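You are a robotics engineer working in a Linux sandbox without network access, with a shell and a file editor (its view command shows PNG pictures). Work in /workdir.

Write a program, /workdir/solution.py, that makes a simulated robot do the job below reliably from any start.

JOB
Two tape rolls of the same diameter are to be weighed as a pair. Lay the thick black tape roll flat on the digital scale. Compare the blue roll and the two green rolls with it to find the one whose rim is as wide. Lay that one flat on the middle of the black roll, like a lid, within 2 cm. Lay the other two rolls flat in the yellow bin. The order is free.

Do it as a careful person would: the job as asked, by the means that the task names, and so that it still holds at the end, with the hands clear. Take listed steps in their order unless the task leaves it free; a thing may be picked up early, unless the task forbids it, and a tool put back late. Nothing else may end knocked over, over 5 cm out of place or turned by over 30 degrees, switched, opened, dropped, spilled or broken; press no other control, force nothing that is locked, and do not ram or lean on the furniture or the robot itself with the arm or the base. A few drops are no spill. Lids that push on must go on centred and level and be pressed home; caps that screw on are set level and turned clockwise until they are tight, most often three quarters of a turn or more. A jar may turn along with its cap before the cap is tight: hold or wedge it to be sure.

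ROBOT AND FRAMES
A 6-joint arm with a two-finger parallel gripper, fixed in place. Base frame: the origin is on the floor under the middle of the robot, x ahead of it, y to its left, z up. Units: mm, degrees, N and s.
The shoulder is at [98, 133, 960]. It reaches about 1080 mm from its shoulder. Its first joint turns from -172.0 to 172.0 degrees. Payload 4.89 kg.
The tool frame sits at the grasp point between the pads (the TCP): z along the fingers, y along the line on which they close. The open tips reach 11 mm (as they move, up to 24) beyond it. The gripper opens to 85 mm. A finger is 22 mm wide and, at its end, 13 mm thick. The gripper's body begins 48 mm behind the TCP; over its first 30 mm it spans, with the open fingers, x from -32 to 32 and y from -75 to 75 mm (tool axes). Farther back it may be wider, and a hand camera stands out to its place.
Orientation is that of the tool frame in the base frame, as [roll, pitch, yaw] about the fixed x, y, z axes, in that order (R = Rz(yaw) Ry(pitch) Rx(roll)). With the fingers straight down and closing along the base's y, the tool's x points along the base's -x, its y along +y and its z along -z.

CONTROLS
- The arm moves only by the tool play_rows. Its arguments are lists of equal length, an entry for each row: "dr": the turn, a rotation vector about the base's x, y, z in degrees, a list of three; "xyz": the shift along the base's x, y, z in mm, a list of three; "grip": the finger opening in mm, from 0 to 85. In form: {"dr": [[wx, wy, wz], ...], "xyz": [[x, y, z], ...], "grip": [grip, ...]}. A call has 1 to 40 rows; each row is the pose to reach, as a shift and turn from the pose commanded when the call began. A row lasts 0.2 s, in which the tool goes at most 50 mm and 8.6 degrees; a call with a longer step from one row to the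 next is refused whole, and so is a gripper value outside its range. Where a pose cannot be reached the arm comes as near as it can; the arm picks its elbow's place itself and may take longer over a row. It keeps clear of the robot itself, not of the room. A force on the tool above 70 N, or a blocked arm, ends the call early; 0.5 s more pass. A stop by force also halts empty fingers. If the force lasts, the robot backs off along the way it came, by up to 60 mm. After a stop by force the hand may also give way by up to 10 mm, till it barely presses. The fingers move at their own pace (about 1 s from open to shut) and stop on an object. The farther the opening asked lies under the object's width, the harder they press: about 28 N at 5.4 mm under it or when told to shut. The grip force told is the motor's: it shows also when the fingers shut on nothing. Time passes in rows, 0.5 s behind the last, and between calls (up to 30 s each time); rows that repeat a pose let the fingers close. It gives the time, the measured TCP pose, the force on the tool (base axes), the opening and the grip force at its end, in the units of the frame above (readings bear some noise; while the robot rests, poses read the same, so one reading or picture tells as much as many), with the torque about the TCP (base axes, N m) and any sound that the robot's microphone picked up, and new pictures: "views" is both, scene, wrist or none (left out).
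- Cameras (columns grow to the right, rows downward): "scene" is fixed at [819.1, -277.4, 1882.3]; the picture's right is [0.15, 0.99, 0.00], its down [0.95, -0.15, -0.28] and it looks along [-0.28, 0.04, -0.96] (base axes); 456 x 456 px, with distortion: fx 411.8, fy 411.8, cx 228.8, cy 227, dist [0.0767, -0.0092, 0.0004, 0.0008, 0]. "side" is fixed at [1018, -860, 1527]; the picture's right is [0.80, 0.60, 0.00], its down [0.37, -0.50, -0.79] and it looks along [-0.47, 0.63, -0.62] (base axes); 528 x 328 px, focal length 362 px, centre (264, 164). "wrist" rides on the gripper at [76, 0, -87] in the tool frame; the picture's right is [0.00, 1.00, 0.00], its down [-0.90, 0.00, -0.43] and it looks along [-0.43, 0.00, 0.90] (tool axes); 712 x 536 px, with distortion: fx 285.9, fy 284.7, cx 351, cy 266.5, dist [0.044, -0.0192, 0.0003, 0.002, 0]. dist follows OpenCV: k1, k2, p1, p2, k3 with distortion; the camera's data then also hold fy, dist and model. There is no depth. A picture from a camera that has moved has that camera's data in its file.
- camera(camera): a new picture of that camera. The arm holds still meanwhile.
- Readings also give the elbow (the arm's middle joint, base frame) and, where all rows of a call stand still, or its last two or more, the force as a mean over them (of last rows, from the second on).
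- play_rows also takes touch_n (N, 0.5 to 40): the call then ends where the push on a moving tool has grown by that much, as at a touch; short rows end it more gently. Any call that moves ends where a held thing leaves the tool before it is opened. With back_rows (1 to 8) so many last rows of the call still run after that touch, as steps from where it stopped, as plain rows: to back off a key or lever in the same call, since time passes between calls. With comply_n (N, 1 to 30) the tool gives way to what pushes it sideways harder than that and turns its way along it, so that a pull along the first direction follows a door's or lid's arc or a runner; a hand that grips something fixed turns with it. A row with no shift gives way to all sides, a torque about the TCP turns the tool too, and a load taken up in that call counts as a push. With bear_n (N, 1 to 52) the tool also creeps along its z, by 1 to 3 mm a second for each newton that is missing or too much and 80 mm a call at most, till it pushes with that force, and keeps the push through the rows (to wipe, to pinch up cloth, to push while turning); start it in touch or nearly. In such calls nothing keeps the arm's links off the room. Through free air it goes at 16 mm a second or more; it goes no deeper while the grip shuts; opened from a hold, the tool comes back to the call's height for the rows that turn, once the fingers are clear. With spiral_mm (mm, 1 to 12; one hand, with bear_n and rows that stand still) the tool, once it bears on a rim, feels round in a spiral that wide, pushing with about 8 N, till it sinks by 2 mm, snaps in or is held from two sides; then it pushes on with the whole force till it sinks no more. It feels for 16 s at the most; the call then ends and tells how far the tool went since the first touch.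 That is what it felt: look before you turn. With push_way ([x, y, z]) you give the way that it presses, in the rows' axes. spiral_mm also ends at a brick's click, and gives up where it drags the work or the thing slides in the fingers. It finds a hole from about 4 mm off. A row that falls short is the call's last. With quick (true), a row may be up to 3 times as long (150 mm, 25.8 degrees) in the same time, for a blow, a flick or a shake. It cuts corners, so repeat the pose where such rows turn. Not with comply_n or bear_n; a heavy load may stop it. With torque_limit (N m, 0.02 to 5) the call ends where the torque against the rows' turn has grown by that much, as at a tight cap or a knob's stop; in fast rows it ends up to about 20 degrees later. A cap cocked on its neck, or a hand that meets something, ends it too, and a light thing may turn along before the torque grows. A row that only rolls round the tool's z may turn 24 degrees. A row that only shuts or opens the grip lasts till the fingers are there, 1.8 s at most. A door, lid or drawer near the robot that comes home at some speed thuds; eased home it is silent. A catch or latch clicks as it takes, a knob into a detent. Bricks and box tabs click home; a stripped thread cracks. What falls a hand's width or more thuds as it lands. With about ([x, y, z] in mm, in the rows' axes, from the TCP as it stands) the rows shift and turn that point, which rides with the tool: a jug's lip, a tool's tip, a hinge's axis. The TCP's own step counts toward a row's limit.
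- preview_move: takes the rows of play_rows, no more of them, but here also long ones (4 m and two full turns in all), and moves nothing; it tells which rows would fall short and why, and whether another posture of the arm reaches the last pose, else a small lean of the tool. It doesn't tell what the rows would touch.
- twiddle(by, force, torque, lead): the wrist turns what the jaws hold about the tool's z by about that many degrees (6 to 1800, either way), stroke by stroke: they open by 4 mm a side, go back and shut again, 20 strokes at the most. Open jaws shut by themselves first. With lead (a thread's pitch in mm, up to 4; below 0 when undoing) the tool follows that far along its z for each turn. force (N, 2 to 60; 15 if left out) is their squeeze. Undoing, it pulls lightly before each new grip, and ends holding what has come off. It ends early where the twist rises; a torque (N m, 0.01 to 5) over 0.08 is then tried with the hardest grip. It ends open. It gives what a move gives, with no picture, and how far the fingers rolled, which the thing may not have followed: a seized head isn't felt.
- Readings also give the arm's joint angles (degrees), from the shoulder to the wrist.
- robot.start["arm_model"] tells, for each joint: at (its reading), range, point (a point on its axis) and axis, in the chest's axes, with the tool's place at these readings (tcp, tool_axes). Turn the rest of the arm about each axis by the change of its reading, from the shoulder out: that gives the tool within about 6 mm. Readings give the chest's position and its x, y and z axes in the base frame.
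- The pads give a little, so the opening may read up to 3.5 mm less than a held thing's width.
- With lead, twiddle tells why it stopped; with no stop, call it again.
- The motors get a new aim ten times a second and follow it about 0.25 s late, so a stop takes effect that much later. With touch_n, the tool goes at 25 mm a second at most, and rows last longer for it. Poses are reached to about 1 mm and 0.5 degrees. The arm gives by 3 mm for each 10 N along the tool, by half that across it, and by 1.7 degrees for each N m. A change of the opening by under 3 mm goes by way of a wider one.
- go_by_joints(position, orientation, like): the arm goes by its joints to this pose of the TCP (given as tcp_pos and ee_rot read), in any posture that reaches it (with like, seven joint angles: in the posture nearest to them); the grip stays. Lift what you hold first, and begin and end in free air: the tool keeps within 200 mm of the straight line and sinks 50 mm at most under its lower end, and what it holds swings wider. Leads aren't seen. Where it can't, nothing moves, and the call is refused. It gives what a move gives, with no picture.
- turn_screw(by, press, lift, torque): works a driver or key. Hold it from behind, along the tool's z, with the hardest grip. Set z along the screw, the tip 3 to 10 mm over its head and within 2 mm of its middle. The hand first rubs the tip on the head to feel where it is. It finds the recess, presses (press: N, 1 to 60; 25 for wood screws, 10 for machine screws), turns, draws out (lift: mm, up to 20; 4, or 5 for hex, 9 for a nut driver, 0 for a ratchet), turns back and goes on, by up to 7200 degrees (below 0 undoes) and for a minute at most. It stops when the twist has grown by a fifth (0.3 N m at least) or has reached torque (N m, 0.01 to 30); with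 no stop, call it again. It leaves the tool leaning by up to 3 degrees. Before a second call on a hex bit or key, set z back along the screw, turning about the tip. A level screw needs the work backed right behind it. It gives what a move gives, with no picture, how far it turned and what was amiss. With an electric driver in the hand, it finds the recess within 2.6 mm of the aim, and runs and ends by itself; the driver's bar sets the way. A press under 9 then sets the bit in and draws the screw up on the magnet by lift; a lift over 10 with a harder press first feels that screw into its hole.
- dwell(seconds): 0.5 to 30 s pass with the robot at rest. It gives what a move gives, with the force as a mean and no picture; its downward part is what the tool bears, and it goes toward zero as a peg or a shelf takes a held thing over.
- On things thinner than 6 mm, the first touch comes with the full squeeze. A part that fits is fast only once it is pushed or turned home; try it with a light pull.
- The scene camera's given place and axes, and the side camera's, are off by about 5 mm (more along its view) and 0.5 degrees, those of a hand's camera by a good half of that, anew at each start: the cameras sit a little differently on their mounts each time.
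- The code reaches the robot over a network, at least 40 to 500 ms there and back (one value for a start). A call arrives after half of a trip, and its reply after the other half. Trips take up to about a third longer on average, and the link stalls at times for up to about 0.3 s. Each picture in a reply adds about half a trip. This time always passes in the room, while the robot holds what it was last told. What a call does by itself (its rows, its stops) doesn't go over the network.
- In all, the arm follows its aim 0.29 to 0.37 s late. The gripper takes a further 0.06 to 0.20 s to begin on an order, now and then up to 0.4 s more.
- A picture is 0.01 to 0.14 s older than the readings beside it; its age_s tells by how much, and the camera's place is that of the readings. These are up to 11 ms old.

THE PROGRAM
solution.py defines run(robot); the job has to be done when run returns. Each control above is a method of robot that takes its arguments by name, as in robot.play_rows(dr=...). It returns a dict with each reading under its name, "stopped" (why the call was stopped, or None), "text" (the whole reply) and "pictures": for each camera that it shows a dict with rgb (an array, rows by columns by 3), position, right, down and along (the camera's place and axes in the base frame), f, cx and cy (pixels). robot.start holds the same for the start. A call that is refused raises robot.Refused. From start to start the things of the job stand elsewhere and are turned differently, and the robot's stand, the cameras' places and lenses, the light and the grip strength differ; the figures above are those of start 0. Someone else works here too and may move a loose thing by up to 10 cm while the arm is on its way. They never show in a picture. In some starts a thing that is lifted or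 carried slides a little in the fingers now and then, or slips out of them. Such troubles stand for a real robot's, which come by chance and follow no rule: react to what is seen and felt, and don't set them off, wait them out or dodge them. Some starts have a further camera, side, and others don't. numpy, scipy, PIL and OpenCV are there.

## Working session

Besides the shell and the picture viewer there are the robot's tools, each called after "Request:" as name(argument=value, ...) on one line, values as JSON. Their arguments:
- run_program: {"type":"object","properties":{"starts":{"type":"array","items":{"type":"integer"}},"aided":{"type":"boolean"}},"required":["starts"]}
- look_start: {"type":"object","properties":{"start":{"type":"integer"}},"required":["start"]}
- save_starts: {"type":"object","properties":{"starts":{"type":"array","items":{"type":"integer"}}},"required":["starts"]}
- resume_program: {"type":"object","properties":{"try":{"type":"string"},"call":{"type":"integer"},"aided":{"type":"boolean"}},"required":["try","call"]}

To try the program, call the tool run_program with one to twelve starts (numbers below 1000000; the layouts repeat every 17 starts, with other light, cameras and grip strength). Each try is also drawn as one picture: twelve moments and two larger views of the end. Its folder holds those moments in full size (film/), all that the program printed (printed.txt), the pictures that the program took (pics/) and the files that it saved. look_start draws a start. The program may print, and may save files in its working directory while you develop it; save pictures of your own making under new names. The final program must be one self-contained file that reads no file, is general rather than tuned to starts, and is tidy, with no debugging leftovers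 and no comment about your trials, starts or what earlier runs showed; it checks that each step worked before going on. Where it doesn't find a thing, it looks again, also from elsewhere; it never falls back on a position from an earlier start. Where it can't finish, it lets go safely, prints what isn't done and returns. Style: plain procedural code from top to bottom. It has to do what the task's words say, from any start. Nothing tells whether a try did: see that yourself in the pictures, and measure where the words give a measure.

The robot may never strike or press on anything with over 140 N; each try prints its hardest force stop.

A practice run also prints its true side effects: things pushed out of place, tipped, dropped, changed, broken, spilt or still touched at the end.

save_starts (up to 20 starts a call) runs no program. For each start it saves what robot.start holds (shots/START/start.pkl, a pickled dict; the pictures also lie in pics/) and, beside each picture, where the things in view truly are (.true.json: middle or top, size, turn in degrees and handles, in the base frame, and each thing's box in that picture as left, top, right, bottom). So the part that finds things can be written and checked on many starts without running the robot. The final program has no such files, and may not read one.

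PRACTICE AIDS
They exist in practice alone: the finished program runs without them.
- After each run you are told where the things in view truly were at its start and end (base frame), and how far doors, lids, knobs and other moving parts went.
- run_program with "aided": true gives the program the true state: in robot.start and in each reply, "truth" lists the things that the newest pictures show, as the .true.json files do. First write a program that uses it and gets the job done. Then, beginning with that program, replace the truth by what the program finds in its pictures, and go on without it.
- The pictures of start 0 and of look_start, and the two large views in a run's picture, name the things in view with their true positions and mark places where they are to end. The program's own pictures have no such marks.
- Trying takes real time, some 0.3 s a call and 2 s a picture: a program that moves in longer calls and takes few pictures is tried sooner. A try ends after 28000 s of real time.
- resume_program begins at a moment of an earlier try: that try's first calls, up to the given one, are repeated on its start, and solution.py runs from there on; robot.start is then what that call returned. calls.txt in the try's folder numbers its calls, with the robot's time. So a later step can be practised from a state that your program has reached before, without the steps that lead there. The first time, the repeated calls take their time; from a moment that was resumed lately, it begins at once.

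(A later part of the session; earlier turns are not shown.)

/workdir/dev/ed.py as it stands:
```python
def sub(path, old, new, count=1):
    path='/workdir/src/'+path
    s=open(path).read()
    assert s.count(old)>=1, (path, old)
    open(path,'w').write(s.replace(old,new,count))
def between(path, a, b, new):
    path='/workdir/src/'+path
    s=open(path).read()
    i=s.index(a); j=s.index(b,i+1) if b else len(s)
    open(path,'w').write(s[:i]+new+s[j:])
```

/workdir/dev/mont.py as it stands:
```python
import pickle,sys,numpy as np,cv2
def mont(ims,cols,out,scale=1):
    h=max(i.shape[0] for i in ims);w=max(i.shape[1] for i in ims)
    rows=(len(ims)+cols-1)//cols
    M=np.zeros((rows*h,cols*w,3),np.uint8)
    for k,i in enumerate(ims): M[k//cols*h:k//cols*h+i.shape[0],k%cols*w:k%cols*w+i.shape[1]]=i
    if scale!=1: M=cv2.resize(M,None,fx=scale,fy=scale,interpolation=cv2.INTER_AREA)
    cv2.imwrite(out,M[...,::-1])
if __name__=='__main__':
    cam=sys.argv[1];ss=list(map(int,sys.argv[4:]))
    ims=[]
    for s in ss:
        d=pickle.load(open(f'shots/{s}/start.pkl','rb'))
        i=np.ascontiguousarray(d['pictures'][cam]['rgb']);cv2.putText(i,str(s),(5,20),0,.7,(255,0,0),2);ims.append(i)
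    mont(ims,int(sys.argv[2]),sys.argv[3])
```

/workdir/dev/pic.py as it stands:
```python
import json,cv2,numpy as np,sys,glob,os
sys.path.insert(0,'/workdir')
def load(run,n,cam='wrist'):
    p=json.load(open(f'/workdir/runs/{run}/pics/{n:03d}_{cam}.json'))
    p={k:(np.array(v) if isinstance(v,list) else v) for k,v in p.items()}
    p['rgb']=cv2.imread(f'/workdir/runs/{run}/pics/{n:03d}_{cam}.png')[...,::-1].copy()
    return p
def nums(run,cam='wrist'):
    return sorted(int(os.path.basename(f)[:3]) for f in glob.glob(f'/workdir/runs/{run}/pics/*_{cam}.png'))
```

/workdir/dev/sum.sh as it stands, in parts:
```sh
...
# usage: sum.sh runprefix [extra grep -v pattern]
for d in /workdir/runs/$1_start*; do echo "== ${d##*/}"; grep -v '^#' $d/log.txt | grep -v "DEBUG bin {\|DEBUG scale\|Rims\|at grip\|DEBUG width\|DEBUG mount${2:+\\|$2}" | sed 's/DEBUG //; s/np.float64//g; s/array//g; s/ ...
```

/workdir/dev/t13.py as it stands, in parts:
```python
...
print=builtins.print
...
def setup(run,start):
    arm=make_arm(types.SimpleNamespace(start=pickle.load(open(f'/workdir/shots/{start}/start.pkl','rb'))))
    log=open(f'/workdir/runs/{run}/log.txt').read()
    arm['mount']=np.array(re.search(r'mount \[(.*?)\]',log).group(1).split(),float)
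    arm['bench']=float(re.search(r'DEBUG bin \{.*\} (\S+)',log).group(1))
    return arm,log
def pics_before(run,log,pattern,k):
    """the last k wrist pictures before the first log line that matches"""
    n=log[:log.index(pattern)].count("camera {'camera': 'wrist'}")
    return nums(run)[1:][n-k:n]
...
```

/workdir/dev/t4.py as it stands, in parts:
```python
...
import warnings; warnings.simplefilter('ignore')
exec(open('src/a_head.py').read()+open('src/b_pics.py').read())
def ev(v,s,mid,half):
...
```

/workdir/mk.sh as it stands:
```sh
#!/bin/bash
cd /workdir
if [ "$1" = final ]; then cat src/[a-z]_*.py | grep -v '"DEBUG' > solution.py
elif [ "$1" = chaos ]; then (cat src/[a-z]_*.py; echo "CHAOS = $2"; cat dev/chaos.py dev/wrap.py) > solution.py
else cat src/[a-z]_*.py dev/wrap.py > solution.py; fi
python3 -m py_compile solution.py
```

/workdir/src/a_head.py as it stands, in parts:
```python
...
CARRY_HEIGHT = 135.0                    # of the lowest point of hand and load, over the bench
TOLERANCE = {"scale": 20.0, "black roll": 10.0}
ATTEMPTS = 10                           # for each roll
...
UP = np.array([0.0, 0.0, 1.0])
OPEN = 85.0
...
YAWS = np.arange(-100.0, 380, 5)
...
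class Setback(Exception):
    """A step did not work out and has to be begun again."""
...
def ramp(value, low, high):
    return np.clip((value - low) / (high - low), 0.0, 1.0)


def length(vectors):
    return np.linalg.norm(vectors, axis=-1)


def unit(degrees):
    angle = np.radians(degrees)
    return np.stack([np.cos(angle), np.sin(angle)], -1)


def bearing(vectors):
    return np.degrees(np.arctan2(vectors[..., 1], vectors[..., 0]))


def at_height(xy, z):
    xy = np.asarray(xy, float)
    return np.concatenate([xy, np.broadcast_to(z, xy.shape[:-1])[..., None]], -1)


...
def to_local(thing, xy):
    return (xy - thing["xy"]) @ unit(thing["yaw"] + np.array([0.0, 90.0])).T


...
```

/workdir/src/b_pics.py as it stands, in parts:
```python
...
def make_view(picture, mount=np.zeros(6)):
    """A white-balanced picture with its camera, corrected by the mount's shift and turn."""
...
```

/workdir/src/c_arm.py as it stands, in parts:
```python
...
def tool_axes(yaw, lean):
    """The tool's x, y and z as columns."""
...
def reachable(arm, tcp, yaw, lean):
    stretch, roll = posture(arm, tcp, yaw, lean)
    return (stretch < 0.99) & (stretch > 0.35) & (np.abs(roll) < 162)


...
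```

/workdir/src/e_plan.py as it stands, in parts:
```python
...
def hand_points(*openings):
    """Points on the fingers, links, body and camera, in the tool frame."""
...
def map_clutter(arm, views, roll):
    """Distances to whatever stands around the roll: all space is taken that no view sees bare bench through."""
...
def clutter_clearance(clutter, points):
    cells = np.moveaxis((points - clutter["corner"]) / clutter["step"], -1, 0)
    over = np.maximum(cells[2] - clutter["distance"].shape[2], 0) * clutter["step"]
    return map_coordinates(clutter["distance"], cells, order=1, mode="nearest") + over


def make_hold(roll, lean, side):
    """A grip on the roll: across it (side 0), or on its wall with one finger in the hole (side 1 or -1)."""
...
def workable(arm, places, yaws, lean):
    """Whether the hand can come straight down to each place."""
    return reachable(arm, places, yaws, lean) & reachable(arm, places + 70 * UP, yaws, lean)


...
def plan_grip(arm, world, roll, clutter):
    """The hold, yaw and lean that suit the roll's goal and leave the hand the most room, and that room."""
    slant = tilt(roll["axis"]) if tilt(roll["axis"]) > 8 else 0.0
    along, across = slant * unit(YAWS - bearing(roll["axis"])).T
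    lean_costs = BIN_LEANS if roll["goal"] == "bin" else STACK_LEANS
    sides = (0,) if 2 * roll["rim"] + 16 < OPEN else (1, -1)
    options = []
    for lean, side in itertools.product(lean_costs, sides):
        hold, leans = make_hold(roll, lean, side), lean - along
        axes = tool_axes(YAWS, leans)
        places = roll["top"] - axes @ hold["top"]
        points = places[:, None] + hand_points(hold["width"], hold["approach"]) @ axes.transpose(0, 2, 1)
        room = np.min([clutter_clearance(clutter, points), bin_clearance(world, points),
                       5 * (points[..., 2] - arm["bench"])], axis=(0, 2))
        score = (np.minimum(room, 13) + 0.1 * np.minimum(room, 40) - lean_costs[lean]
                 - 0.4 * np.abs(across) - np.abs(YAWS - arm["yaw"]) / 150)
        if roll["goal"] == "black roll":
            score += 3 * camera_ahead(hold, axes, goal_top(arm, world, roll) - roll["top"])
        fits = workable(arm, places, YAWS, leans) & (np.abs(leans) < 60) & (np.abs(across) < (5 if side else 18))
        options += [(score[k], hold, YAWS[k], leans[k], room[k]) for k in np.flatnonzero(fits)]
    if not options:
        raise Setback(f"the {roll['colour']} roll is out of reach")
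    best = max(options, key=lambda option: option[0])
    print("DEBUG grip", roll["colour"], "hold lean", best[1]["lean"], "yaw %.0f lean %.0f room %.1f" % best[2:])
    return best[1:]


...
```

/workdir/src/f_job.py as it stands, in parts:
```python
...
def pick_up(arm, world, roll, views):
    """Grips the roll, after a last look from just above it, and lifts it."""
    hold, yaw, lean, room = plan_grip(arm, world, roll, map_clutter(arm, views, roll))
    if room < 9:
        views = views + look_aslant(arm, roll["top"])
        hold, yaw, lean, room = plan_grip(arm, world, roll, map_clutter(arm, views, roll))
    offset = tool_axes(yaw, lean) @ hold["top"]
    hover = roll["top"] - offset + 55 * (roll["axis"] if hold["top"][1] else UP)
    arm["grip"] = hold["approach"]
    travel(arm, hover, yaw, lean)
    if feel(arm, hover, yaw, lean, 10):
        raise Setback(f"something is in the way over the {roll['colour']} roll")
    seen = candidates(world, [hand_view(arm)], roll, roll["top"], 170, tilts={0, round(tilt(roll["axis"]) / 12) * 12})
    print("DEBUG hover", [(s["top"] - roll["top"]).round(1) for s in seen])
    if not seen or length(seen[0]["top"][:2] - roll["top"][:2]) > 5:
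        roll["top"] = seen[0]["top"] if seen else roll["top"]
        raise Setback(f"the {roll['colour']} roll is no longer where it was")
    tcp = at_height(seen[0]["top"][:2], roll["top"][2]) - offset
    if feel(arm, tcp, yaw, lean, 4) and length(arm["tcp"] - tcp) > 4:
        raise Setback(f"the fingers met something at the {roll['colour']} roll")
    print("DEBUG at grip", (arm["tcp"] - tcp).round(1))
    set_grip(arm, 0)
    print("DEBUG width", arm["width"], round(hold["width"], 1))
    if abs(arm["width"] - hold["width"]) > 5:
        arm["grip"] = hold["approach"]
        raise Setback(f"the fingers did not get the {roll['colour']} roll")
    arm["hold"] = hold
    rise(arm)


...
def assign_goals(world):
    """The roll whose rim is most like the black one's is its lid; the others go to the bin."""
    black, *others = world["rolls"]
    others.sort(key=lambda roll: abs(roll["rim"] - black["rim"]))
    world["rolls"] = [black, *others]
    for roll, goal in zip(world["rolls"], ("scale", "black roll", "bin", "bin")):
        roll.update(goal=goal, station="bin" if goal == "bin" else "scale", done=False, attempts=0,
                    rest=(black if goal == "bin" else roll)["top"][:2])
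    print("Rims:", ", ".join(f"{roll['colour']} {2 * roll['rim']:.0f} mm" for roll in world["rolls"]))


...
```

```bash
cd /workdir && cat > dev/t14.py <<'EOF'
import sys;sys.path.insert(0,'/workdir/dev')
from t13 import *
stamps=[({'xy':np.array([757.,-360]),'yaw':-135.},np.array([31,15.]),928),({'xy':np.array([795.,-456]),'yaw':-135.},np.array([29,19.]),932)]
def clear(P):
    out=[]
    for th,h,z in stamps:
        q=np.c_[np.abs(to_local(th,P[:,:2]))-h,P[:,2]-z]
        out.append((length(np.maximum(q,0))+np.minimum(q.max(1),0)).min())
    return min(out)
for run,start,pat,top in (('009_start130',130,'room -2.9',[868.7,-481.1,867.6]),('009_start147',147,'room -2.3',[868.5,-481.1,871.5])):
    arm,log=setup(run,start)
    ns=pics_before(run,log,pat,5)
    vs=[make_view(load(run,n),arm['mount']) for n in ns]
    roll={'top':np.array(top),'rim':30.7,'core':20.6,'height':top[2]-arm['bench']}
    c=map_clutter(arm,vs,roll)
    for side in (0,1,-1):
      out=[]
      for lean in (8,11,14,17,20):
        hold=make_hold(roll,lean,side); ax=tool_axes(YAWS,lean); pl=roll['top']-ax@hold['top']
        P=pl[:,None]+hand_points(hold['width'],hold['approach'])@ax.transpose(0,2,1)
        r=clutter_clearance(c,P).min(1); r[~(reachable(arm,pl,YAWS,lean)&reachable(arm,pl+55*UP,YAWS,lean))]=-99
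        k=r.argmax()
        if r[k]>-99: out.append('l%d y%d map %.1f true %.1f'%(lean,YAWS[k],r[k],clear(P[k]+[0,0,869-top[2]])))
      print(side,out)
EOF
python3 dev/t14.py
```

```text
0 ['l11 y-20 map -0.0 true 4.0', 'l14 y0 map -2.4 true -3.3', 'l17 y0 map -5.3 true -5.6', 'l20 y0 map -7.9 true -7.8']
1 ['l11 y-15 map 2.9 true 2.7', 'l14 y-20 map -2.0 true 1.6', 'l17 y305 map -0.4 true -3.0', 'l20 y300 map -1.8 true -2.1']
-1 ['l11 y300 map -6.7 true -8.5', 'l14 y-10 map 2.7 true -0.7', 'l17 y5 map 1.7 true -0.0', 'l20 y0 map -1.3 true -2.7']
0 ['l11 y-15 map -1.1 true 4.8', 'l14 y0 map -2.3 true -3.2', 'l17 y0 map -5.9 true -5.4', 'l20 y0 map -8.9 true -7.6']
1 ['l11 y-10 map 1.6 true -0.4', 'l14 y-15 map -3.5 true 0.6', 'l17 y295 map -5.6 true -2.1', 'l20 y-20 map -5.1 true -4.4']
-1 ['l11 y300 map -6.4 true -8.3', 'l14 y-15 map 2.6 true -1.6', 'l17 y0 map 1.3 true -0.1', 'l20 y0 map -1.0 true -2.4']
```

```bash
cd /workdir && cat > /tmp/e4.py <<'EOF'
import sys; sys.path.insert(0,'/workdir/dev')
from ed import *
sub('a_head.py','TOLERANCE =','HOVER = 55.0                            # over a roll, for the last look before gripping it\nTOLERANCE =')
sub('e_plan.py','places + 70 * UP','places + HOVER * UP')
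sub('f_job.py','offset + 55 * (','offset + HOVER * (')
sub('e_plan.py','''    sides = (0,) if 2 * roll["rim"] + 16 < OPEN else (1, -1)
''','''    side_costs = {0: 0, 1: 8, -1: 8} if 2 * roll["rim"] + 16 < OPEN else {1: 0, -1: 0}
    yaw_costs = 0.4 * np.abs(across) + np.abs(YAWS - arm["yaw"]) / 150
    for top, yaw in roll["failed"]:
        if length(top - roll["top"]) < 8:
            yaw_costs += 5 * ramp(length(unit(YAWS) - unit(yaw)), 0.6, 0.1)
''')
sub('e_plan.py','itertools.product(lean_costs, sides)','itertools.product(lean_costs, side_costs)')
sub('e_plan.py','''        score = (np.minimum(room, 13) + 0.1 * np.minimum(room, 40) - lean_costs[lean]
                 - 0.4 * np.abs(across) - np.abs(YAWS - arm["yaw"]) / 150)
''','''        score = np.minimum(room, 13) + 0.1 * np.minimum(room, 40) - lean_costs[lean] - side_costs[side] - yaw_costs
''')
sub('e_plan.py','''best[1]["lean"], "yaw''','''best[1]["lean"], "side %.0f" % best[1]["top"][1], "yaw''')
sub('f_job.py','''    offset = tool_axes(yaw, lean) @ hold["top"]
''','''    roll["failed"].append((roll["top"], yaw))
    offset = tool_axes(yaw, lean) @ hold["top"]
''')
sub('f_job.py','''    arm["hold"] = hold
''','''    roll["failed"].pop()
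    arm["hold"] = hold
''')
sub('f_job.py','done=False, attempts=0,\n','done=False, attempts=0, failed=[],\n')
EOF
python3 /tmp/e4.py; cp dev/chaos.py dev/chaos_drop.py; cat > dev/chaos.py <<'EOF'

# ======== chaos: wrong beliefs
_lay, _loc, _plan, _hold = lay_down, locate, plan_grip, make_hold
_rng = np.random.default_rng()
def lay_down(arm, world, roll):
    n = roll["n"] = roll.get("n", 0) + 1
    if n == 1 and _rng.random() < 0.4:
        raise Setback("CHAOS put back")
    if not roll.get("chaos"):
        roll["chaos"] = True
        d = unit(_rng.uniform(0, 360)) * _rng.uniform(30, 100)
        inside = [o for o in world["rolls"] if o is not roll and o["done"] and o["goal"] == "bin"]
        if roll["goal"] == "black roll": world["rolls"][0]["top"] = world["rolls"][0]["top"] + np.r_[d, 0]
        elif inside: inside[0]["top"] = at_height(2 * world["bin"]["xy"] - inside[0]["top"][:2], inside[0]["top"][2])
        else: world[roll["goal"]] = dict(world[roll["goal"]], xy=world[roll["goal"]]["xy"] + d)
        print("DEBUG chaos belief", roll["colour"], d.round(), bool(inside))
    return _lay(arm, world, roll)
def locate(arm, world, roll):
    if not roll.get("lost") and roll["goal"] != "bin" and _rng.random() < 0.4:
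        roll["top"] = roll["top"] + np.r_[unit(bearing(np.array([600, -400]) - roll["top"][:2])) * 380, 0]
        print("DEBUG chaos lost", roll["colour"])
    roll["lost"] = True
    return _loc(arm, world, roll)
_wall = _rng.random() < 0.6
def make_hold(roll, lean, side):
    return _hold(roll, lean, side or (1 if _wall else 0))
EOF
./mk.sh chaos 0
```

```text
(no output)
```

Request:
run_program(starts=[17,18,19,20,22,28])

```text
start 17: the program ran to its end; ended at 1256 s after 484 calls; force stops 0; side effects: masking tape was dropped, not set down; masking tape doesn't lie flat; picture: runs/015_start17/film.png
truly, at the start (base frame, mm): duct tape middle [508.0, -224.0, 874.0], turned 28.0 degrees; digital scale pan top [416.0, -373.0, 868.0], turned -135.0 degrees; masking tape middle [680.0, 24.0, 862.0], turned -33.0 degrees; insulating tape middle [805.0, -208.0, 859.0], turned -162.0 degrees; done bin top [591.0, -527.0, 854.0], turned 45.0 degrees; insulating tape middle [865.0, -427.0, 859.0], turned -127.0 degrees; digital scale middle [403.0, -360.0, 859.0], turned -135.0 degrees; digital scale tare button middle [303.0, -339.0, 869.0], slid to -0.0 (shut 0.0, open 2.0); finished parts bin middle [591.0, -527.0, 905.0], turned 45.0 degrees
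truly, at the end (base frame, mm): duct tape middle [507.0, -224.0, 874.0], turned 11.0 degrees; digital scale pan top [416.0, -373.0, 868.0], turned -135.0 degrees; masking tape middle [267.0, -340.0, 874.0], turned -52.0 degrees; insulating tape middle [505.0, -226.0, 859.0], turned -165.0 degrees; done bin top [591.0, -527.0, 854.0], turned 45.0 degrees; insulating tape middle [592.0, -492.0, 863.0], turned -29.0 degrees; digital scale middle [403.0, -360.0, 859.0], turned -135.0 degrees; digital scale tare button middle [303.0, -339.0, 869.0], slid to -0.0 (shut 0.0, open 2.0); finished parts bin middle [591.0, -527.0, 905.0], turned 45.0 degrees
truly, parts that move: digital scale tare button slides from 0 (shut) to 2 (open) mm: -0 at the start, -0 to -0 on the way, -0 at the end; printer lid turns from 0 (shut) to 88 (open) degrees: -0 at the start, -0 to -0 on the way, -0 at the end; PRINT key slides from 0 (shut) to 3 (open) mm: -0 at the start, -0 to -0 on the way, -0 at the end; printer's switch turns from 0 (shut) to 90 (open) degrees: 0 at the start, 0 to 0 on the way, 0 at the end; heater's switch turns from 0 (shut) to 90 (open) degrees: 0 at the start, 0 to 0 on the way, 0 at the end; press lever turns from 0 (shut) to 85 (open) degrees: -0 at the start, -0 to -0 on the way, -0 at the end; press ram slides from 0 (shut) to 30 (open) mm: -0 at the start, -0 to -0 on the way, -0 at the end
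Rims: black 115 mm, blue 112 mm, green 62 mm, green 61 mm
Setback: the black roll slipped out of the fingers.
Setback: CHAOS put back.
Setback: CHAOS put back.
Setback: the blue roll slipped out of the fingers.
Setback: there is no room to lay the roll down.
Setback: there is no room to lay the roll down.
Setback: there is no room to lay the roll down.
Setback: there is no room to lay the roll down.
Setback: there is no room to lay the roll down.
Setback: there is no room to lay the roll down.
Setback: there is no room to lay the roll down.
Setback: CHAOS put back.
Setback: the fingers met something at the green roll.
Setback: the fingers met something at the green roll.
Setback: the green roll is no longer where it was.
Setback: the fingers met something at the green roll.
Setback: the fingers met something at the green roll.
Setback: the fingers met something at the green roll.
Setback: the fingers met something at the green roll.
Setback: the fingers met something at the green roll.
Setback: the fingers met something at the green roll.
Not done: the black roll does not lie flat on the scale; the blue roll does not lie flat on the black roll; the green roll does not lie flat in the bin.

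start 18: the program ran to its end; ended at 912 s after 293 calls; force stops 0; side effects: none; picture: runs/015_start18/film.png
truly, at the start (base frame, mm): duct tape middle [625.0, -205.0, 874.0], turned -134.0 degrees; digital scale pan top [345.0, -444.0, 868.0], turned -135.0 degrees; masking tape middle [732.0, -50.0, 862.0], turned -55.0 degrees; insulating tape middle [743.0, -290.0, 859.0], turned 82.0 degrees; done bin top [482.0, -655.0, 854.0], turned -153.0 degrees; insulating tape middle [821.0, -528.0, 859.0], turned -101.0 degrees
truly, at the end (base frame, mm): duct tape middle [343.0, -447.0, 892.0], turned -95.0 degrees; digital scale pan top [345.0, -444.0, 868.0], turned -135.0 degrees; masking tape middle [343.0, -447.0, 928.0], turned 118.0 degrees; insulating tape middle [516.0, -674.0, 863.0], turned -140.0 degrees; done bin top [482.0, -655.0, 854.0], turned -153.0 degrees; insulating tape middle [442.0, -630.0, 863.0], turned 93.0 degrees
truly, parts that move: heater's switch turns from 0 (shut) to 90 (open) degrees: 0 at the start, 0 to 0 on the way, 0 at the end; printer lid turns from 0 (shut) to 88 (open) degrees: -0 at the start, -0 to -0 on the way, -0 at the end; digital scale tare button slides from 0 (shut) to 2 (open) mm: -0 at the start, -0 to -0 on the way, -0 at the end; PRINT key slides from 0 (shut) to 3 (open) mm: -0 at the start, -0 to -0 on the way, -0 at the end; printer's switch turns from 0 (shut) to 90 (open) degrees: 0 at the start, 0 to 0 on the way, 0 at the end
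Rims: black 115 mm, blue 112 mm, green 62 mm, green 62 mm
Setback: the black roll is no longer where it was.
Setback: CHAOS put back.
Setback: the black roll no longer lies on the middle of the scale.
Done.

start 19: the program ran to its end; ended at 793 s after 287 calls; force stops 0; side effects: none; picture: runs/015_start19/film.png
truly, at the start (base frame, mm): duct tape middle [481.0, -305.0, 874.0], turned 62.0 degrees; digital scale pan top [310.0, -409.0, 868.0], turned -135.0 degrees; masking tape middle [506.0, -73.0, 862.0], turned 153.0 degrees; insulating tape middle [587.0, -507.0, 859.0], turned 129.0 degrees; done bin top [467.0, -622.0, 854.0], turned 45.0 degrees; insulating tape middle [695.0, -170.0, 859.0], turned 33.0 degrees; earth lead middle [835.0, -107.0, 853.0]
truly, at the end (base frame, mm): duct tape middle [297.0, -396.0, 892.0], turned 177.0 degrees; digital scale pan top [310.0, -409.0, 868.0], turned -135.0 degrees; masking tape middle [297.0, -397.0, 928.0], turned 68.0 degrees; insulating tape middle [516.0, -636.0, 863.0], turned -47.0 degrees; done bin top [467.0, -622.0, 854.0], turned 45.0 degrees; insulating tape middle [438.0, -627.0, 863.0], turned -153.0 degrees; earth lead middle [835.0, -107.0, 853.0]
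truly, parts that move: digital scale tare button slides from 0 (shut) to 2 (open) mm: -0 at the start, -0 to -0 on the way, -0 at the end; printer lid turns from 0 (shut) to 88 (open) degrees: -0 at the start, -0 to -0 on the way, -0 at the end; PRINT key slides from 0 (shut) to 3 (open) mm: -0 at the start, -0 to -0 on the way, -0 at the end; printer's switch turns from 0 (shut) to 90 (open) degrees: 0 at the start, 0 to 0 on the way, 0 at the end; heater's switch turns from 0 (shut) to 90 (open) degrees: 0 at the start, 0 to 0 on the way, 0 at the end; press lever turns from 0 (shut) to 85 (open) degrees: -0 at the start, -0 to -0 on the way, -0 at the end; press ram slides from 0 (shut) to 30 (open) mm: -0 at the start, -0 to -0 on the way, -0 at the end
Rims: black 114 mm, blue 111 mm, green 62 mm, green 62 mm
Setback: CHAOS put back.
Setback: the scale is not found.
Setback: the black roll no longer lies on the middle of the scale.
Done.

start 20: the program ran to its end; ended at 713 s after 263 calls; force stops 0; side effects: none; picture: runs/015_start20/film.png
truly, at the start (base frame, mm): duct tape middle [461.0, -294.0, 874.0], turned -167.0 degrees; digital scale pan top [380.0, -479.0, 868.0], turned -135.0 degrees; masking tape middle [745.0, -120.0, 862.0], turned -103.0 degrees; insulating tape middle [655.0, -560.0, 859.0], turned 175.0 degrees; done bin top [564.0, -689.0, 854.0], turned -131.0 degrees; insulating tape middle [745.0, -293.0, 859.0], turned 41.0 degrees; digital scale tare button middle [268.0, -445.0, 869.0], slid to -0.0 (shut 0.0, open 2.0); digital scale middle [368.0, -467.0, 859.0], turned -135.0 degrees; finished parts bin middle [564.0, -689.0, 905.0], turned -131.0 degrees
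truly, at the end (base frame, mm): duct tape middle [380.0, -481.0, 892.0], turned 101.0 degrees; digital scale pan top [380.0, -479.0, 868.0], turned -135.0 degrees; masking tape middle [380.0, -483.0, 928.0], turned -58.0 degrees; insulating tape middle [563.0, -651.0, 863.0], turned -23.0 degrees; done bin top [564.0, -689.0, 854.0], turned -131.0 degrees; insulating tape middle [565.0, -728.0, 863.0], turned -121.0 degrees; digital scale tare button middle [268.0, -445.0, 869.0], slid to -0.0 (shut 0.0, open 2.0); digital scale middle [368.0, -467.0, 859.0], turned -135.0 degrees; finished parts bin middle [564.0, -689.0, 905.0], turned -131.0 degrees
truly, parts that move: digital scale tare button slides from 0 (shut) to 2 (open) mm: -0 at the start, -0 to -0 on the way, -0 at the end; printer lid turns from 0 (shut) to 88 (open) degrees: -0 at the start, -0 to -0 on the way, -0 at the end; PRINT key slides from 0 (shut) to 3 (open) mm: -0 at the start, -0 to -0 on the way, -0 at the end; printer's switch turns from 0 (shut) to 90 (open) degrees: 0 at the start, 0 to 0 on the way, 0 at the end
Rims: black 114 mm, blue 111 mm, green 61 mm, green 61 mm
Setback: CHAOS put back.
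Setback: the black roll no longer lies on the middle of the scale.
Setback: the green roll is no longer where it was.
Done.

start 22: the program ran to its end; ended at 607 s after 215 calls; force stops 0; side effects: none; picture: runs/015_start22/film.png
truly, at the start (base frame, mm): duct tape middle [556.0, -261.0, 874.0], turned 35.0 degrees; digital scale pan top [416.0, -444.0, 868.0], turned -135.0 degrees; masking tape middle [702.0, -148.0, 862.0], turned 41.0 degrees; insulating tape middle [597.0, -417.0, 859.0], turned 52.0 degrees; done bin top [574.0, -681.0, 854.0], turned 31.0 degrees; insulating tape middle [878.0, -279.0, 859.0], turned -133.0 degrees
truly, at the end (base frame, mm): duct tape middle [411.0, -452.0, 892.0], turned 141.0 degrees; digital scale pan top [416.0, -444.0, 868.0], turned -135.0 degrees; masking tape middle [411.0, -452.0, 928.0], turned 104.0 degrees; insulating tape middle [617.0, -707.0, 863.0], turned -128.0 degrees; done bin top [574.0, -681.0, 854.0], turned 31.0 degrees; insulating tape middle [534.0, -663.0, 863.0], turned 69.0 degrees
truly, parts that move: printer lid turns from 0 (shut) to 88 (open) degrees: -0 at the start, -0 to -0 on the way, -0 at the end; PRINT key slides from 0 (shut) to 3 (open) mm: -0 at the start, -0 to -0 on the way, -0 at the end; digital scale tare button slides from 0 (shut) to 2 (open) mm: -0 at the start, -0 to -0 on the way, -0 at the end; printer's switch turns from 0 (shut) to 90 (open) degrees: 0 at the start, 0 to 0 on the way, 0 at the end; heater's switch turns from 0 (shut) to 90 (open) degrees: 0 at the start, 0 to 0 on the way, 0 at the end
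Rims: black 115 mm, blue 111 mm, green 62 mm, green 62 mm
Setback: the black roll no longer lies on the middle of the scale.
Done.

start 28: the program ran to its end; ended at 1451 s after 494 calls; force stops 0; side effects: none; picture: runs/015_start28/film.png
truly, at the start (base frame, mm): duct tape middle [509.0, -226.0, 874.0], turned 142.0 degrees; digital scale pan top [416.0, -444.0, 868.0], turned -135.0 degrees; masking tape middle [810.0, 11.0, 862.0], turned 1.0 degrees; insulating tape middle [869.0, -482.0, 859.0], turned -38.0 degrees; done bin top [542.0, -600.0, 854.0], turned 136.0 degrees; insulating tape middle [797.0, -275.0, 859.0], turned -142.0 degrees; digital scale tare button middle [303.0, -409.0, 869.0], slid to -0.0 (shut 0.0, open 2.0); digital scale middle [403.0, -431.0, 859.0], turned -135.0 degrees
truly, at the end (base frame, mm): duct tape middle [508.0, -224.0, 874.0], turned -82.0 degrees; digital scale pan top [416.0, -444.0, 868.0], turned -135.0 degrees; masking tape middle [794.0, 15.0, 862.0], turned 152.0 degrees; insulating tape middle [506.0, -226.0, 859.0], turned 1.0 degrees; done bin top [542.0, -600.0, 854.0], turned 136.0 degrees; insulating tape middle [543.0, -634.0, 863.0], turned 121.0 degrees; digital scale tare button middle [303.0, -409.0, 869.0], slid to -0.0 (shut 0.0, open 2.0); digital scale middle [403.0, -431.0, 859.0], turned -135.0 degrees
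truly, parts that move: digital scale tare button slides from 0 (shut) to 2 (open) mm: -0 at the start, -0 to -0 on the way, -0 at the end; PRINT key slides from 0 (shut) to 3 (open) mm: -0 at the start, -0 to -0 on the way, -0 at the end; printer lid turns from 0 (shut) to 88 (open) degrees: -0 at the start, -0 to -0 on the way, -0 at the end; printer's switch turns from 0 (shut) to 90 (open) degrees: 0 at the start, 0 to 0 on the way, 0 at the end; heater's switch turns from 0 (shut) to 90 (open) degrees: 0 at the start, 0 to 0 on the way, 0 at the end
Rims: black 115 mm, blue 111 mm, green 62 mm, green 61 mm
Setback: the black roll is no longer where it was.
Setback: CHAOS put back.
Setback: the blue roll is no longer where it was.
Setback: the blue roll slipped out of the fingers.
Setback: the blue roll slipped out of the fingers.
Setback: the black roll no longer lies on the middle of the scale.
Setback: the blue roll slipped out of the fingers.
Setback: there is no room to lay the roll down.
Setback: there is no room to lay the roll down.
Setback: there is no room to lay the roll down.
Setback: there is no room to lay the roll down.
Setback: there is no room to lay the roll down.
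Setback: the black roll slipped out of the fingers.
Setback: CHAOS put back.
Setback: the green roll is no longer where it was.
Setback: the fingers met something at the green roll.
Setback: the green roll is no longer where it was.
Setback: the fingers met something at the green roll.
Setback: the green roll is no longer where it was.
Setback: the fingers met something at the green roll.
Setback: the green roll is no longer where it was.
Setback: the fingers met something at the green roll.
Setback: the fingers met something at the green roll.
Not done: the black roll does not lie flat on the scale; the blue roll does not lie flat on the black roll; the green roll does not lie flat in the bin.
```

```bash
cd /workdir && f(){ grep -v '^#' runs/015_start$1/log.txt | grep -v "at grip\|DEBUG width\|hover\|Rims\|mount" | sed 's/DEBUG //; s/np.float64//g; s/array//g; s/[][()]//g; s/  */ /g' | cut -c1-110 | sed -n "$2" | tr '\n' '|'; echo; echo; }; f 17 2,42p; f 19 2,36p;  f 28 2,60p
```

```text
scale {'xy': 403.00579749, -361.16279216, 'yaw': 224.75830840973867, 'top': 869.3606176066535} 851.36061760665|chaos lost black|located black 508.8 -224. 899.9 tilt 0.5 cover 1.00|grip black hold lean 0 side -47 yaw 205 lean 0 room 39.8|Setback: the black roll slipped out of the fingers.|located black 508.5 -222.1 900. tilt 0.4 cover 1.00|grip black hold lean 0 side -47 yaw 210 lean 0 room 43.5|Setback: CHAOS put back.|down 0.9 0.3 19.3 sag 0.0 True|located black 508.2 -223.8 899.8 tilt 0.4 cover 1.00|grip black hold lean 0 side -47 yaw 210 lean 0 room 44.2|chaos belief black 40. 3. False|in hand 1. -0. 0.7 tilt 0.2 cover 0.79|goal -1.1, -11. , -6.8|down -1.1 0.2 1.2 sag 0.1 True|confirm black 414.7, -373.8, 917.5, 2.3, 1.0|located blue 679.9 23.3 877.3 tilt 0.4 cover 1.00|grip blue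 hold lean 0 side 46 yaw 195 lean 0 room 20.9|Setback: CHAOS put back.|down 0.2 -0.1 0.7 sag 0.0 True|located blue 679.9 24.5 876.9 tilt 0.6 cover 1.00|grip blue hold lean 0 side 46 yaw 200 lean 0 room 19.2|chaos belief blue 78. 3. False|in hand 31.4 9.9 -30.4 tilt 14.1 cover 0.57|goal -79.3, -2.6, -0.5|confirm black 413.5, -374. , 917.3, 0.1, 0.62|located black 412.4 -374. 917. tilt 0.1 cover 0.21|Setback: the blue roll slipped out of the fingers.|located black 414.3 -374. 918.2 tilt 0.7 cover 1.00|grip black hold lean 0 side -47 yaw 160 lean 0 room 46.3|Setback: there is no room to lay the roll down.|down -0.3 0.4 2.1 sag 0.0 True|located black 508.1 -223.6 900.1 tilt 0.3 cover 1.00|grip black hold lean 0 side -47 yaw 165 lean 0 room 38.7|Setback: there is no room to lay the roll down.|down 0.5 -0.1 0.4 sag 0.0 True|located black 508.7 -224.4 900. tilt 0.7 cover 1.00|grip black hold lean 0 side -47 yaw 205 lean 0 room 40.3|Setback: there is no room to lay the roll down.|down -0.1 0.2 1. sag 0.0 True|located black 507.4 -223.5 899.7 tilt 0.6 cover 1.00|

scale {'xy': 284.06984064, -383.80875179, 'yaw': 225.31948096974364, 'top': 868.3137157410624} 850.31371574106|located black 481.5 -305.3 898.2 tilt 0.1 cover 1.00|grip black hold lean 0 side -47 yaw -10 lean 0 room 40.4|Setback: CHAOS put back.|down -0.1 0.1 0.8 sag 0.0 True|located black 481.3 -305.3 898.1 tilt 0.2 cover 1.00|grip black hold lean 0 side -47 yaw -5 lean 0 room 42.3|chaos belief black 29. -89. False|in hand 0.1 0.5 1.2 tilt 0.3 cover 0.83|goal -3.4, 8.8, -0.5|down 0.4 0.6 0.5 sag 0.2 True|confirm black 297.4, -394.4, 916.6, 3.3, 1.0|located blue 507.1 -73.2 875.2 tilt 0.1 cover 1.00|grip blue hold lean 0 side 46 yaw 200 lean 0 room 14.9|chaos belief blue -53. -76. False|in hand 1.3 0.7 0.3 tilt 0.4 cover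 0.79|goal |Setback: the scale is not found.|down -0.1 0.5 -0.2 sag 0.4 True|located blue 507.9 -71.1 875.7 tilt 0.1 cover 1.00|grip blue hold lean 0 side 46 yaw 200 lean 0 room 17.4|in hand 1.2 0.4 -0.3 tilt 0.1 cover 0.78|goal |confirm black |located black 297.7 -394.9 916.1 tilt 0.1 cover 0.33|located black 297.5 -394.8 916.5 tilt 0.6 cover 0.56|Setback: the black roll no longer lies on the middle of the scale.|down -0.7 -0.4 -0.2 sag 0.1 True|located black 297.6 -394.5 916.4 tilt 0.2 cover 1.00|grip black hold lean 0 side 47 yaw 250 lean 0 room 41.1|in hand 0.2 0.9 -0.1 tilt 0.5 cover 0.79|goal None|down 0.4 -1.5 0. sag 0.2 True|confirm black 297.3, -396.2, 916.4, 2.8, 1.0|located blue 506.6 -74.3 875.6 tilt 0.1 cover 1.00|

scale {'xy': 401.80864185, -430.88007547, 'yaw': 225.00614551194096, 'top': 868.3112205241753} 850.31122052417|located black 509.5 -225.9 898.5 tilt 0.1 cover 1.00|grip black hold lean 0 side -47 yaw 0 lean 0 room 51.8|Setback: the black roll is no longer where it was.|located black 538.7 -301.4 898.1 tilt 0.2 cover 1.00|grip black hold lean 0 side 47 yaw -10 lean 0 room 88.8|Setback: CHAOS put back.|down -0.7 -0.8 2.1 sag 0.0 True|located black 509. -225.3 898.1 tilt 0.1 cover 1.00|grip black hold lean 0 side -47 yaw 35 lean 0 room 54.8|chaos belief black 15. 72. False|in hand -1.4 0.2 -2.3 tilt 0.6 cover 0.75|goal None|down 0.6 0. 0.2 sag 0.7 True|confirm black 416.9, -442.9, 915.7, 1.8, 1.0|located blue 810.2 11.2 875.3 tilt 0.0 cover 1.00|grip blue hold lean 0 side -46 yaw 265 lean 0 room 15.7|Setback: the blue roll is no longer where it was.|located blue 810. 11.3 875.3 tilt 0.1 cover 1.00|grip blue hold lean 0 side 46 yaw 205 lean 0 room 16.1|chaos belief blue 29. -12. False|Setback: the blue roll slipped out of the fingers.|located blue 576.9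 -367.1 875.5 tilt 0.2 cover 1.00|located blue 576.7 -367. 875.3 tilt 0.2 cover 1.00|grip blue hold lean 0 side 46 yaw 210 lean 0 room 14.1|in hand 0.8 0.9 0.6 tilt 0.7 cover 0.78|goal |Setback: the blue roll slipped out of the fingers.|located blue 705.7 -163.3 875.2 tilt 0.2 cover 1.00|located blue 705.8 -163.3 875.2 tilt 0.0 cover 1.00|grip blue hold lean 0 side -46 yaw 250 lean 0 room 15.3|in hand 0.5 1.3 -0.9 tilt 0.4 cover 0.76|goal -29.3, 13. , -0.1|confirm black |located black 416.7 -442.8 916. tilt 0.3 cover 0.56|located black 416.4 -442.8 916.4 tilt 0.7 cover 0.61|Setback: the black roll no longer lies on the middle of the scale.|Setback: the blue roll slipped out of the fingers.|located black 417.1 -443. 916.2 tilt 0.1 cover 1.00|grip black hold lean 0 side 47 yaw 105 lean 0 room 43.1|Setback: there is no room to lay the roll down.|down -0.3 -0.2 0.8 sag 0.0 True|located black 509.8 -225.2 898. tilt 0.2 cover 1.00|grip black hold lean 0 side 47 yaw 140 lean 0 room 41.2|Setback: there is no room to lay the roll down.|down -0.2 -0.2 14.9 sag 0.0 True|located black 509.5 -224.5 898.2 tilt 0.1 cover 1.00|grip black hold lean 0 side 47 yaw 140 lean 0 room 41.3|Setback: there is no room to lay the roll down.|down 0.5 -0.2 0.9 sag 0.0 True|located black 509.8 -224.9 898.4 tilt 0.2 cover 1.00|grip black hold lean 0 side 47 yaw 140 lean 0 room 41.2|Setback: there is no room to lay the roll down.|down -0.2 -0.5 1.1 sag 0.0 True|located black 509.2 -224.9 898.3 tilt 0.1 cover 1.00|grip black hold lean 0 side 47 yaw 140 lean 0 room 41.2|Setback: there is no room to lay the roll down.|down -0.4 0.5 0.2 sag 0.0 True|located black 509.9 -224.1 898.1 tilt 0.2 cover 1.00|
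```

```bash
cd /workdir && grep -B1 "DEBUG in hand" runs/009_start125/log.txt | cut -c1-60; cat > solution.py <<'EOF'
def run(robot):
    z = [[0, 0, 0]] * 3
    robot.play_rows(dr=z, xyz=z, grip=[85.0] * 3)
    robot.play_rows(dr=z, xyz=[[0, 0, 30], [0, 0, 60], [0, 0, 90]], grip=[85.0] * 3)
    robot.dwell(seconds=3)
EOF
```

```text
# 34 camera {'camera': 'wrist'}
DEBUG in hand [-1.   0.4  0.4] tilt 0.1 cover 0.82
--
# 57 camera {'camera': 'wrist'}
DEBUG in hand [1.1 1.4 0.3] tilt 0.5 cover 0.76
--
# 80 camera {'camera': 'wrist'}
DEBUG in hand [ 0.3 -0.  -0.9] tilt 0.4 cover 1.00
--
# 103 camera {'camera': 'wrist'}
DEBUG in hand [-0.7  0.7 -1.4] tilt 0.2 cover 1.00
```

Request:
resume_program(try="009_start125", call=34)

```text
start 125: the program ran to its end; ended at 87 s after 3 calls; force stops 0; side effects: duct tape was dropped, not set down; picture: runs/016_start125/film.png
truly, at the start (base frame, mm): duct tape middle [519.0, -287.0, 874.0], turned 86.0 degrees; digital scale pan top [416.0, -444.0, 868.0], turned -135.0 degrees; masking tape middle [770.0, -3.0, 862.0], turned 80.0 degrees; insulating tape middle [641.0, -410.0, 859.0], turned -127.0 degrees; done bin top [565.0, -577.0, 854.0], turned -41.0 degrees; insulating tape middle [731.0, -221.0, 859.0], turned 107.0 degrees; digital scale middle [403.0, -431.0, 859.0], turned -135.0 degrees; digital scale tare button middle [304.0, -409.0, 869.0], slid to -0.0 (shut 0.0, open 2.0); finished parts bin middle [565.0, -577.0, 905.0], turned -41.0 degrees; pre-inked stamp middle [757.0, -360.0, 889.0], turned -135.0 degrees
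truly, at the end (base frame, mm): duct tape middle [509.0, -294.0, 874.0], turned 104.0 degrees; digital scale pan top [416.0, -444.0, 868.0], turned -135.0 degrees; masking tape middle [770.0, -3.0, 862.0], turned 80.0 degrees; insulating tape middle [641.0, -410.0, 859.0], turned -127.0 degrees; done bin top [565.0, -577.0, 854.0], turned -41.0 degrees; insulating tape middle [731.0, -221.0, 859.0], turned 107.0 degrees; digital scale middle [403.0, -431.0, 859.0], turned -135.0 degrees; digital scale tare button middle [304.0, -409.0, 869.0], slid to -0.0 (shut 0.0, open 2.0); finished parts bin middle [565.0, -577.0, 905.0], turned -41.0 degrees; pre-inked stamp middle [757.0, -360.0, 889.0], turned -135.0 degrees; date stamp middle [796.0, -456.0, 891.0], turned -135.0 degrees
truly, parts that move: digital scale tare button slides from 0 (shut) to 2 (open) mm: -0 at the start, -0 to -0 on the way, -0 at the end; PRINT key slides from 0 (shut) to 3 (open) mm: -0 at the start, -0 to -0 on the way, -0 at the end; printer's switch turns from 0 (shut) to 90 (open) degrees: 0 at the start, 0 to 0 on the way, 0 at the end; printer lid turns from 0 (shut) to 88 (open) degrees: -0 at the start, -0 to -0 on the way, -0 at the end
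```

Request:
resume_program(try="009_start125", call=103)

```text
start 125: the program ran to its end; ended at 270 s after 3 calls; force stops 0; side effects: none; picture: runs/017_start125/film.png
truly, at the start (base frame, mm): duct tape middle [519.0, -287.0, 874.0], turned 86.0 degrees; digital scale pan top [416.0, -444.0, 868.0], turned -135.0 degrees; masking tape middle [770.0, -3.0, 862.0], turned 80.0 degrees; insulating tape middle [641.0, -410.0, 859.0], turned -127.0 degrees; done bin top [565.0, -577.0, 854.0], turned -41.0 degrees; insulating tape middle [731.0, -221.0, 859.0], turned 107.0 degrees; digital scale middle [403.0, -431.0, 859.0], turned -135.0 degrees; digital scale tare button middle [304.0, -409.0, 869.0], slid to -0.0 (shut 0.0, open 2.0); finished parts bin middle [565.0, -577.0, 905.0], turned -41.0 degrees; pre-inked stamp middle [757.0, -360.0, 889.0], turned -135.0 degrees
truly, at the end (base frame, mm): duct tape middle [415.0, -444.0, 892.0], turned 84.0 degrees; digital scale pan top [416.0, -444.0, 868.0], turned -135.0 degrees; masking tape middle [414.0, -444.0, 928.0], turned 69.0 degrees; insulating tape middle [528.0, -577.0, 863.0], turned 147.0 degrees; done bin top [565.0, -577.0, 854.0], turned -41.0 degrees; insulating tape middle [604.0, -572.0, 863.0], turned -12.0 degrees; finished parts bin middle [565.0, -577.0, 905.0], turned -41.0 degrees; marker plate middle [736.0, -587.0, 851.0], turned -43.0 degrees; marker plate middle [764.0, -615.0, 851.0], turned -40.0 degrees; date stamp middle [796.0, -456.0, 891.0], turned -135.0 degrees; marker plate middle [789.0, -534.0, 851.0], turned -49.0 degrees; PRINT key middle [747.0, -783.0, 908.0], slid to -0.0 (shut 0.0, open 3.0); marker plate middle [817.0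, -562.0, 851.0], turned -46.0 degrees; printer lid middle [837.0, -731.0, 920.0], turned to -0.0 degrees (shut 0.0, open 88.0); digital scale middle [403.0, -431.0, 859.0], turned -135.0 degrees; pre-inked stamp middle [757.0, -360.0, 889.0], turned -135.0 degrees
truly, parts that move: digital scale tare button slides from 0 (shut) to 2 (open) mm: -0 at the start, -0 to -0 on the way, -0 at the end; printer lid turns from 0 (shut) to 88 (open) degrees: -0 at the start, -0 to -0 on the way, -0 at the end; printer's switch turns from 0 (shut) to 90 (open) degrees: 0 at the start, 0 to 0 on the way, 0 at the end; PRINT key slides from 0 (shut) to 3 (open) mm: -0 at the start, -0 to -0 on the way, -0 at the end
```

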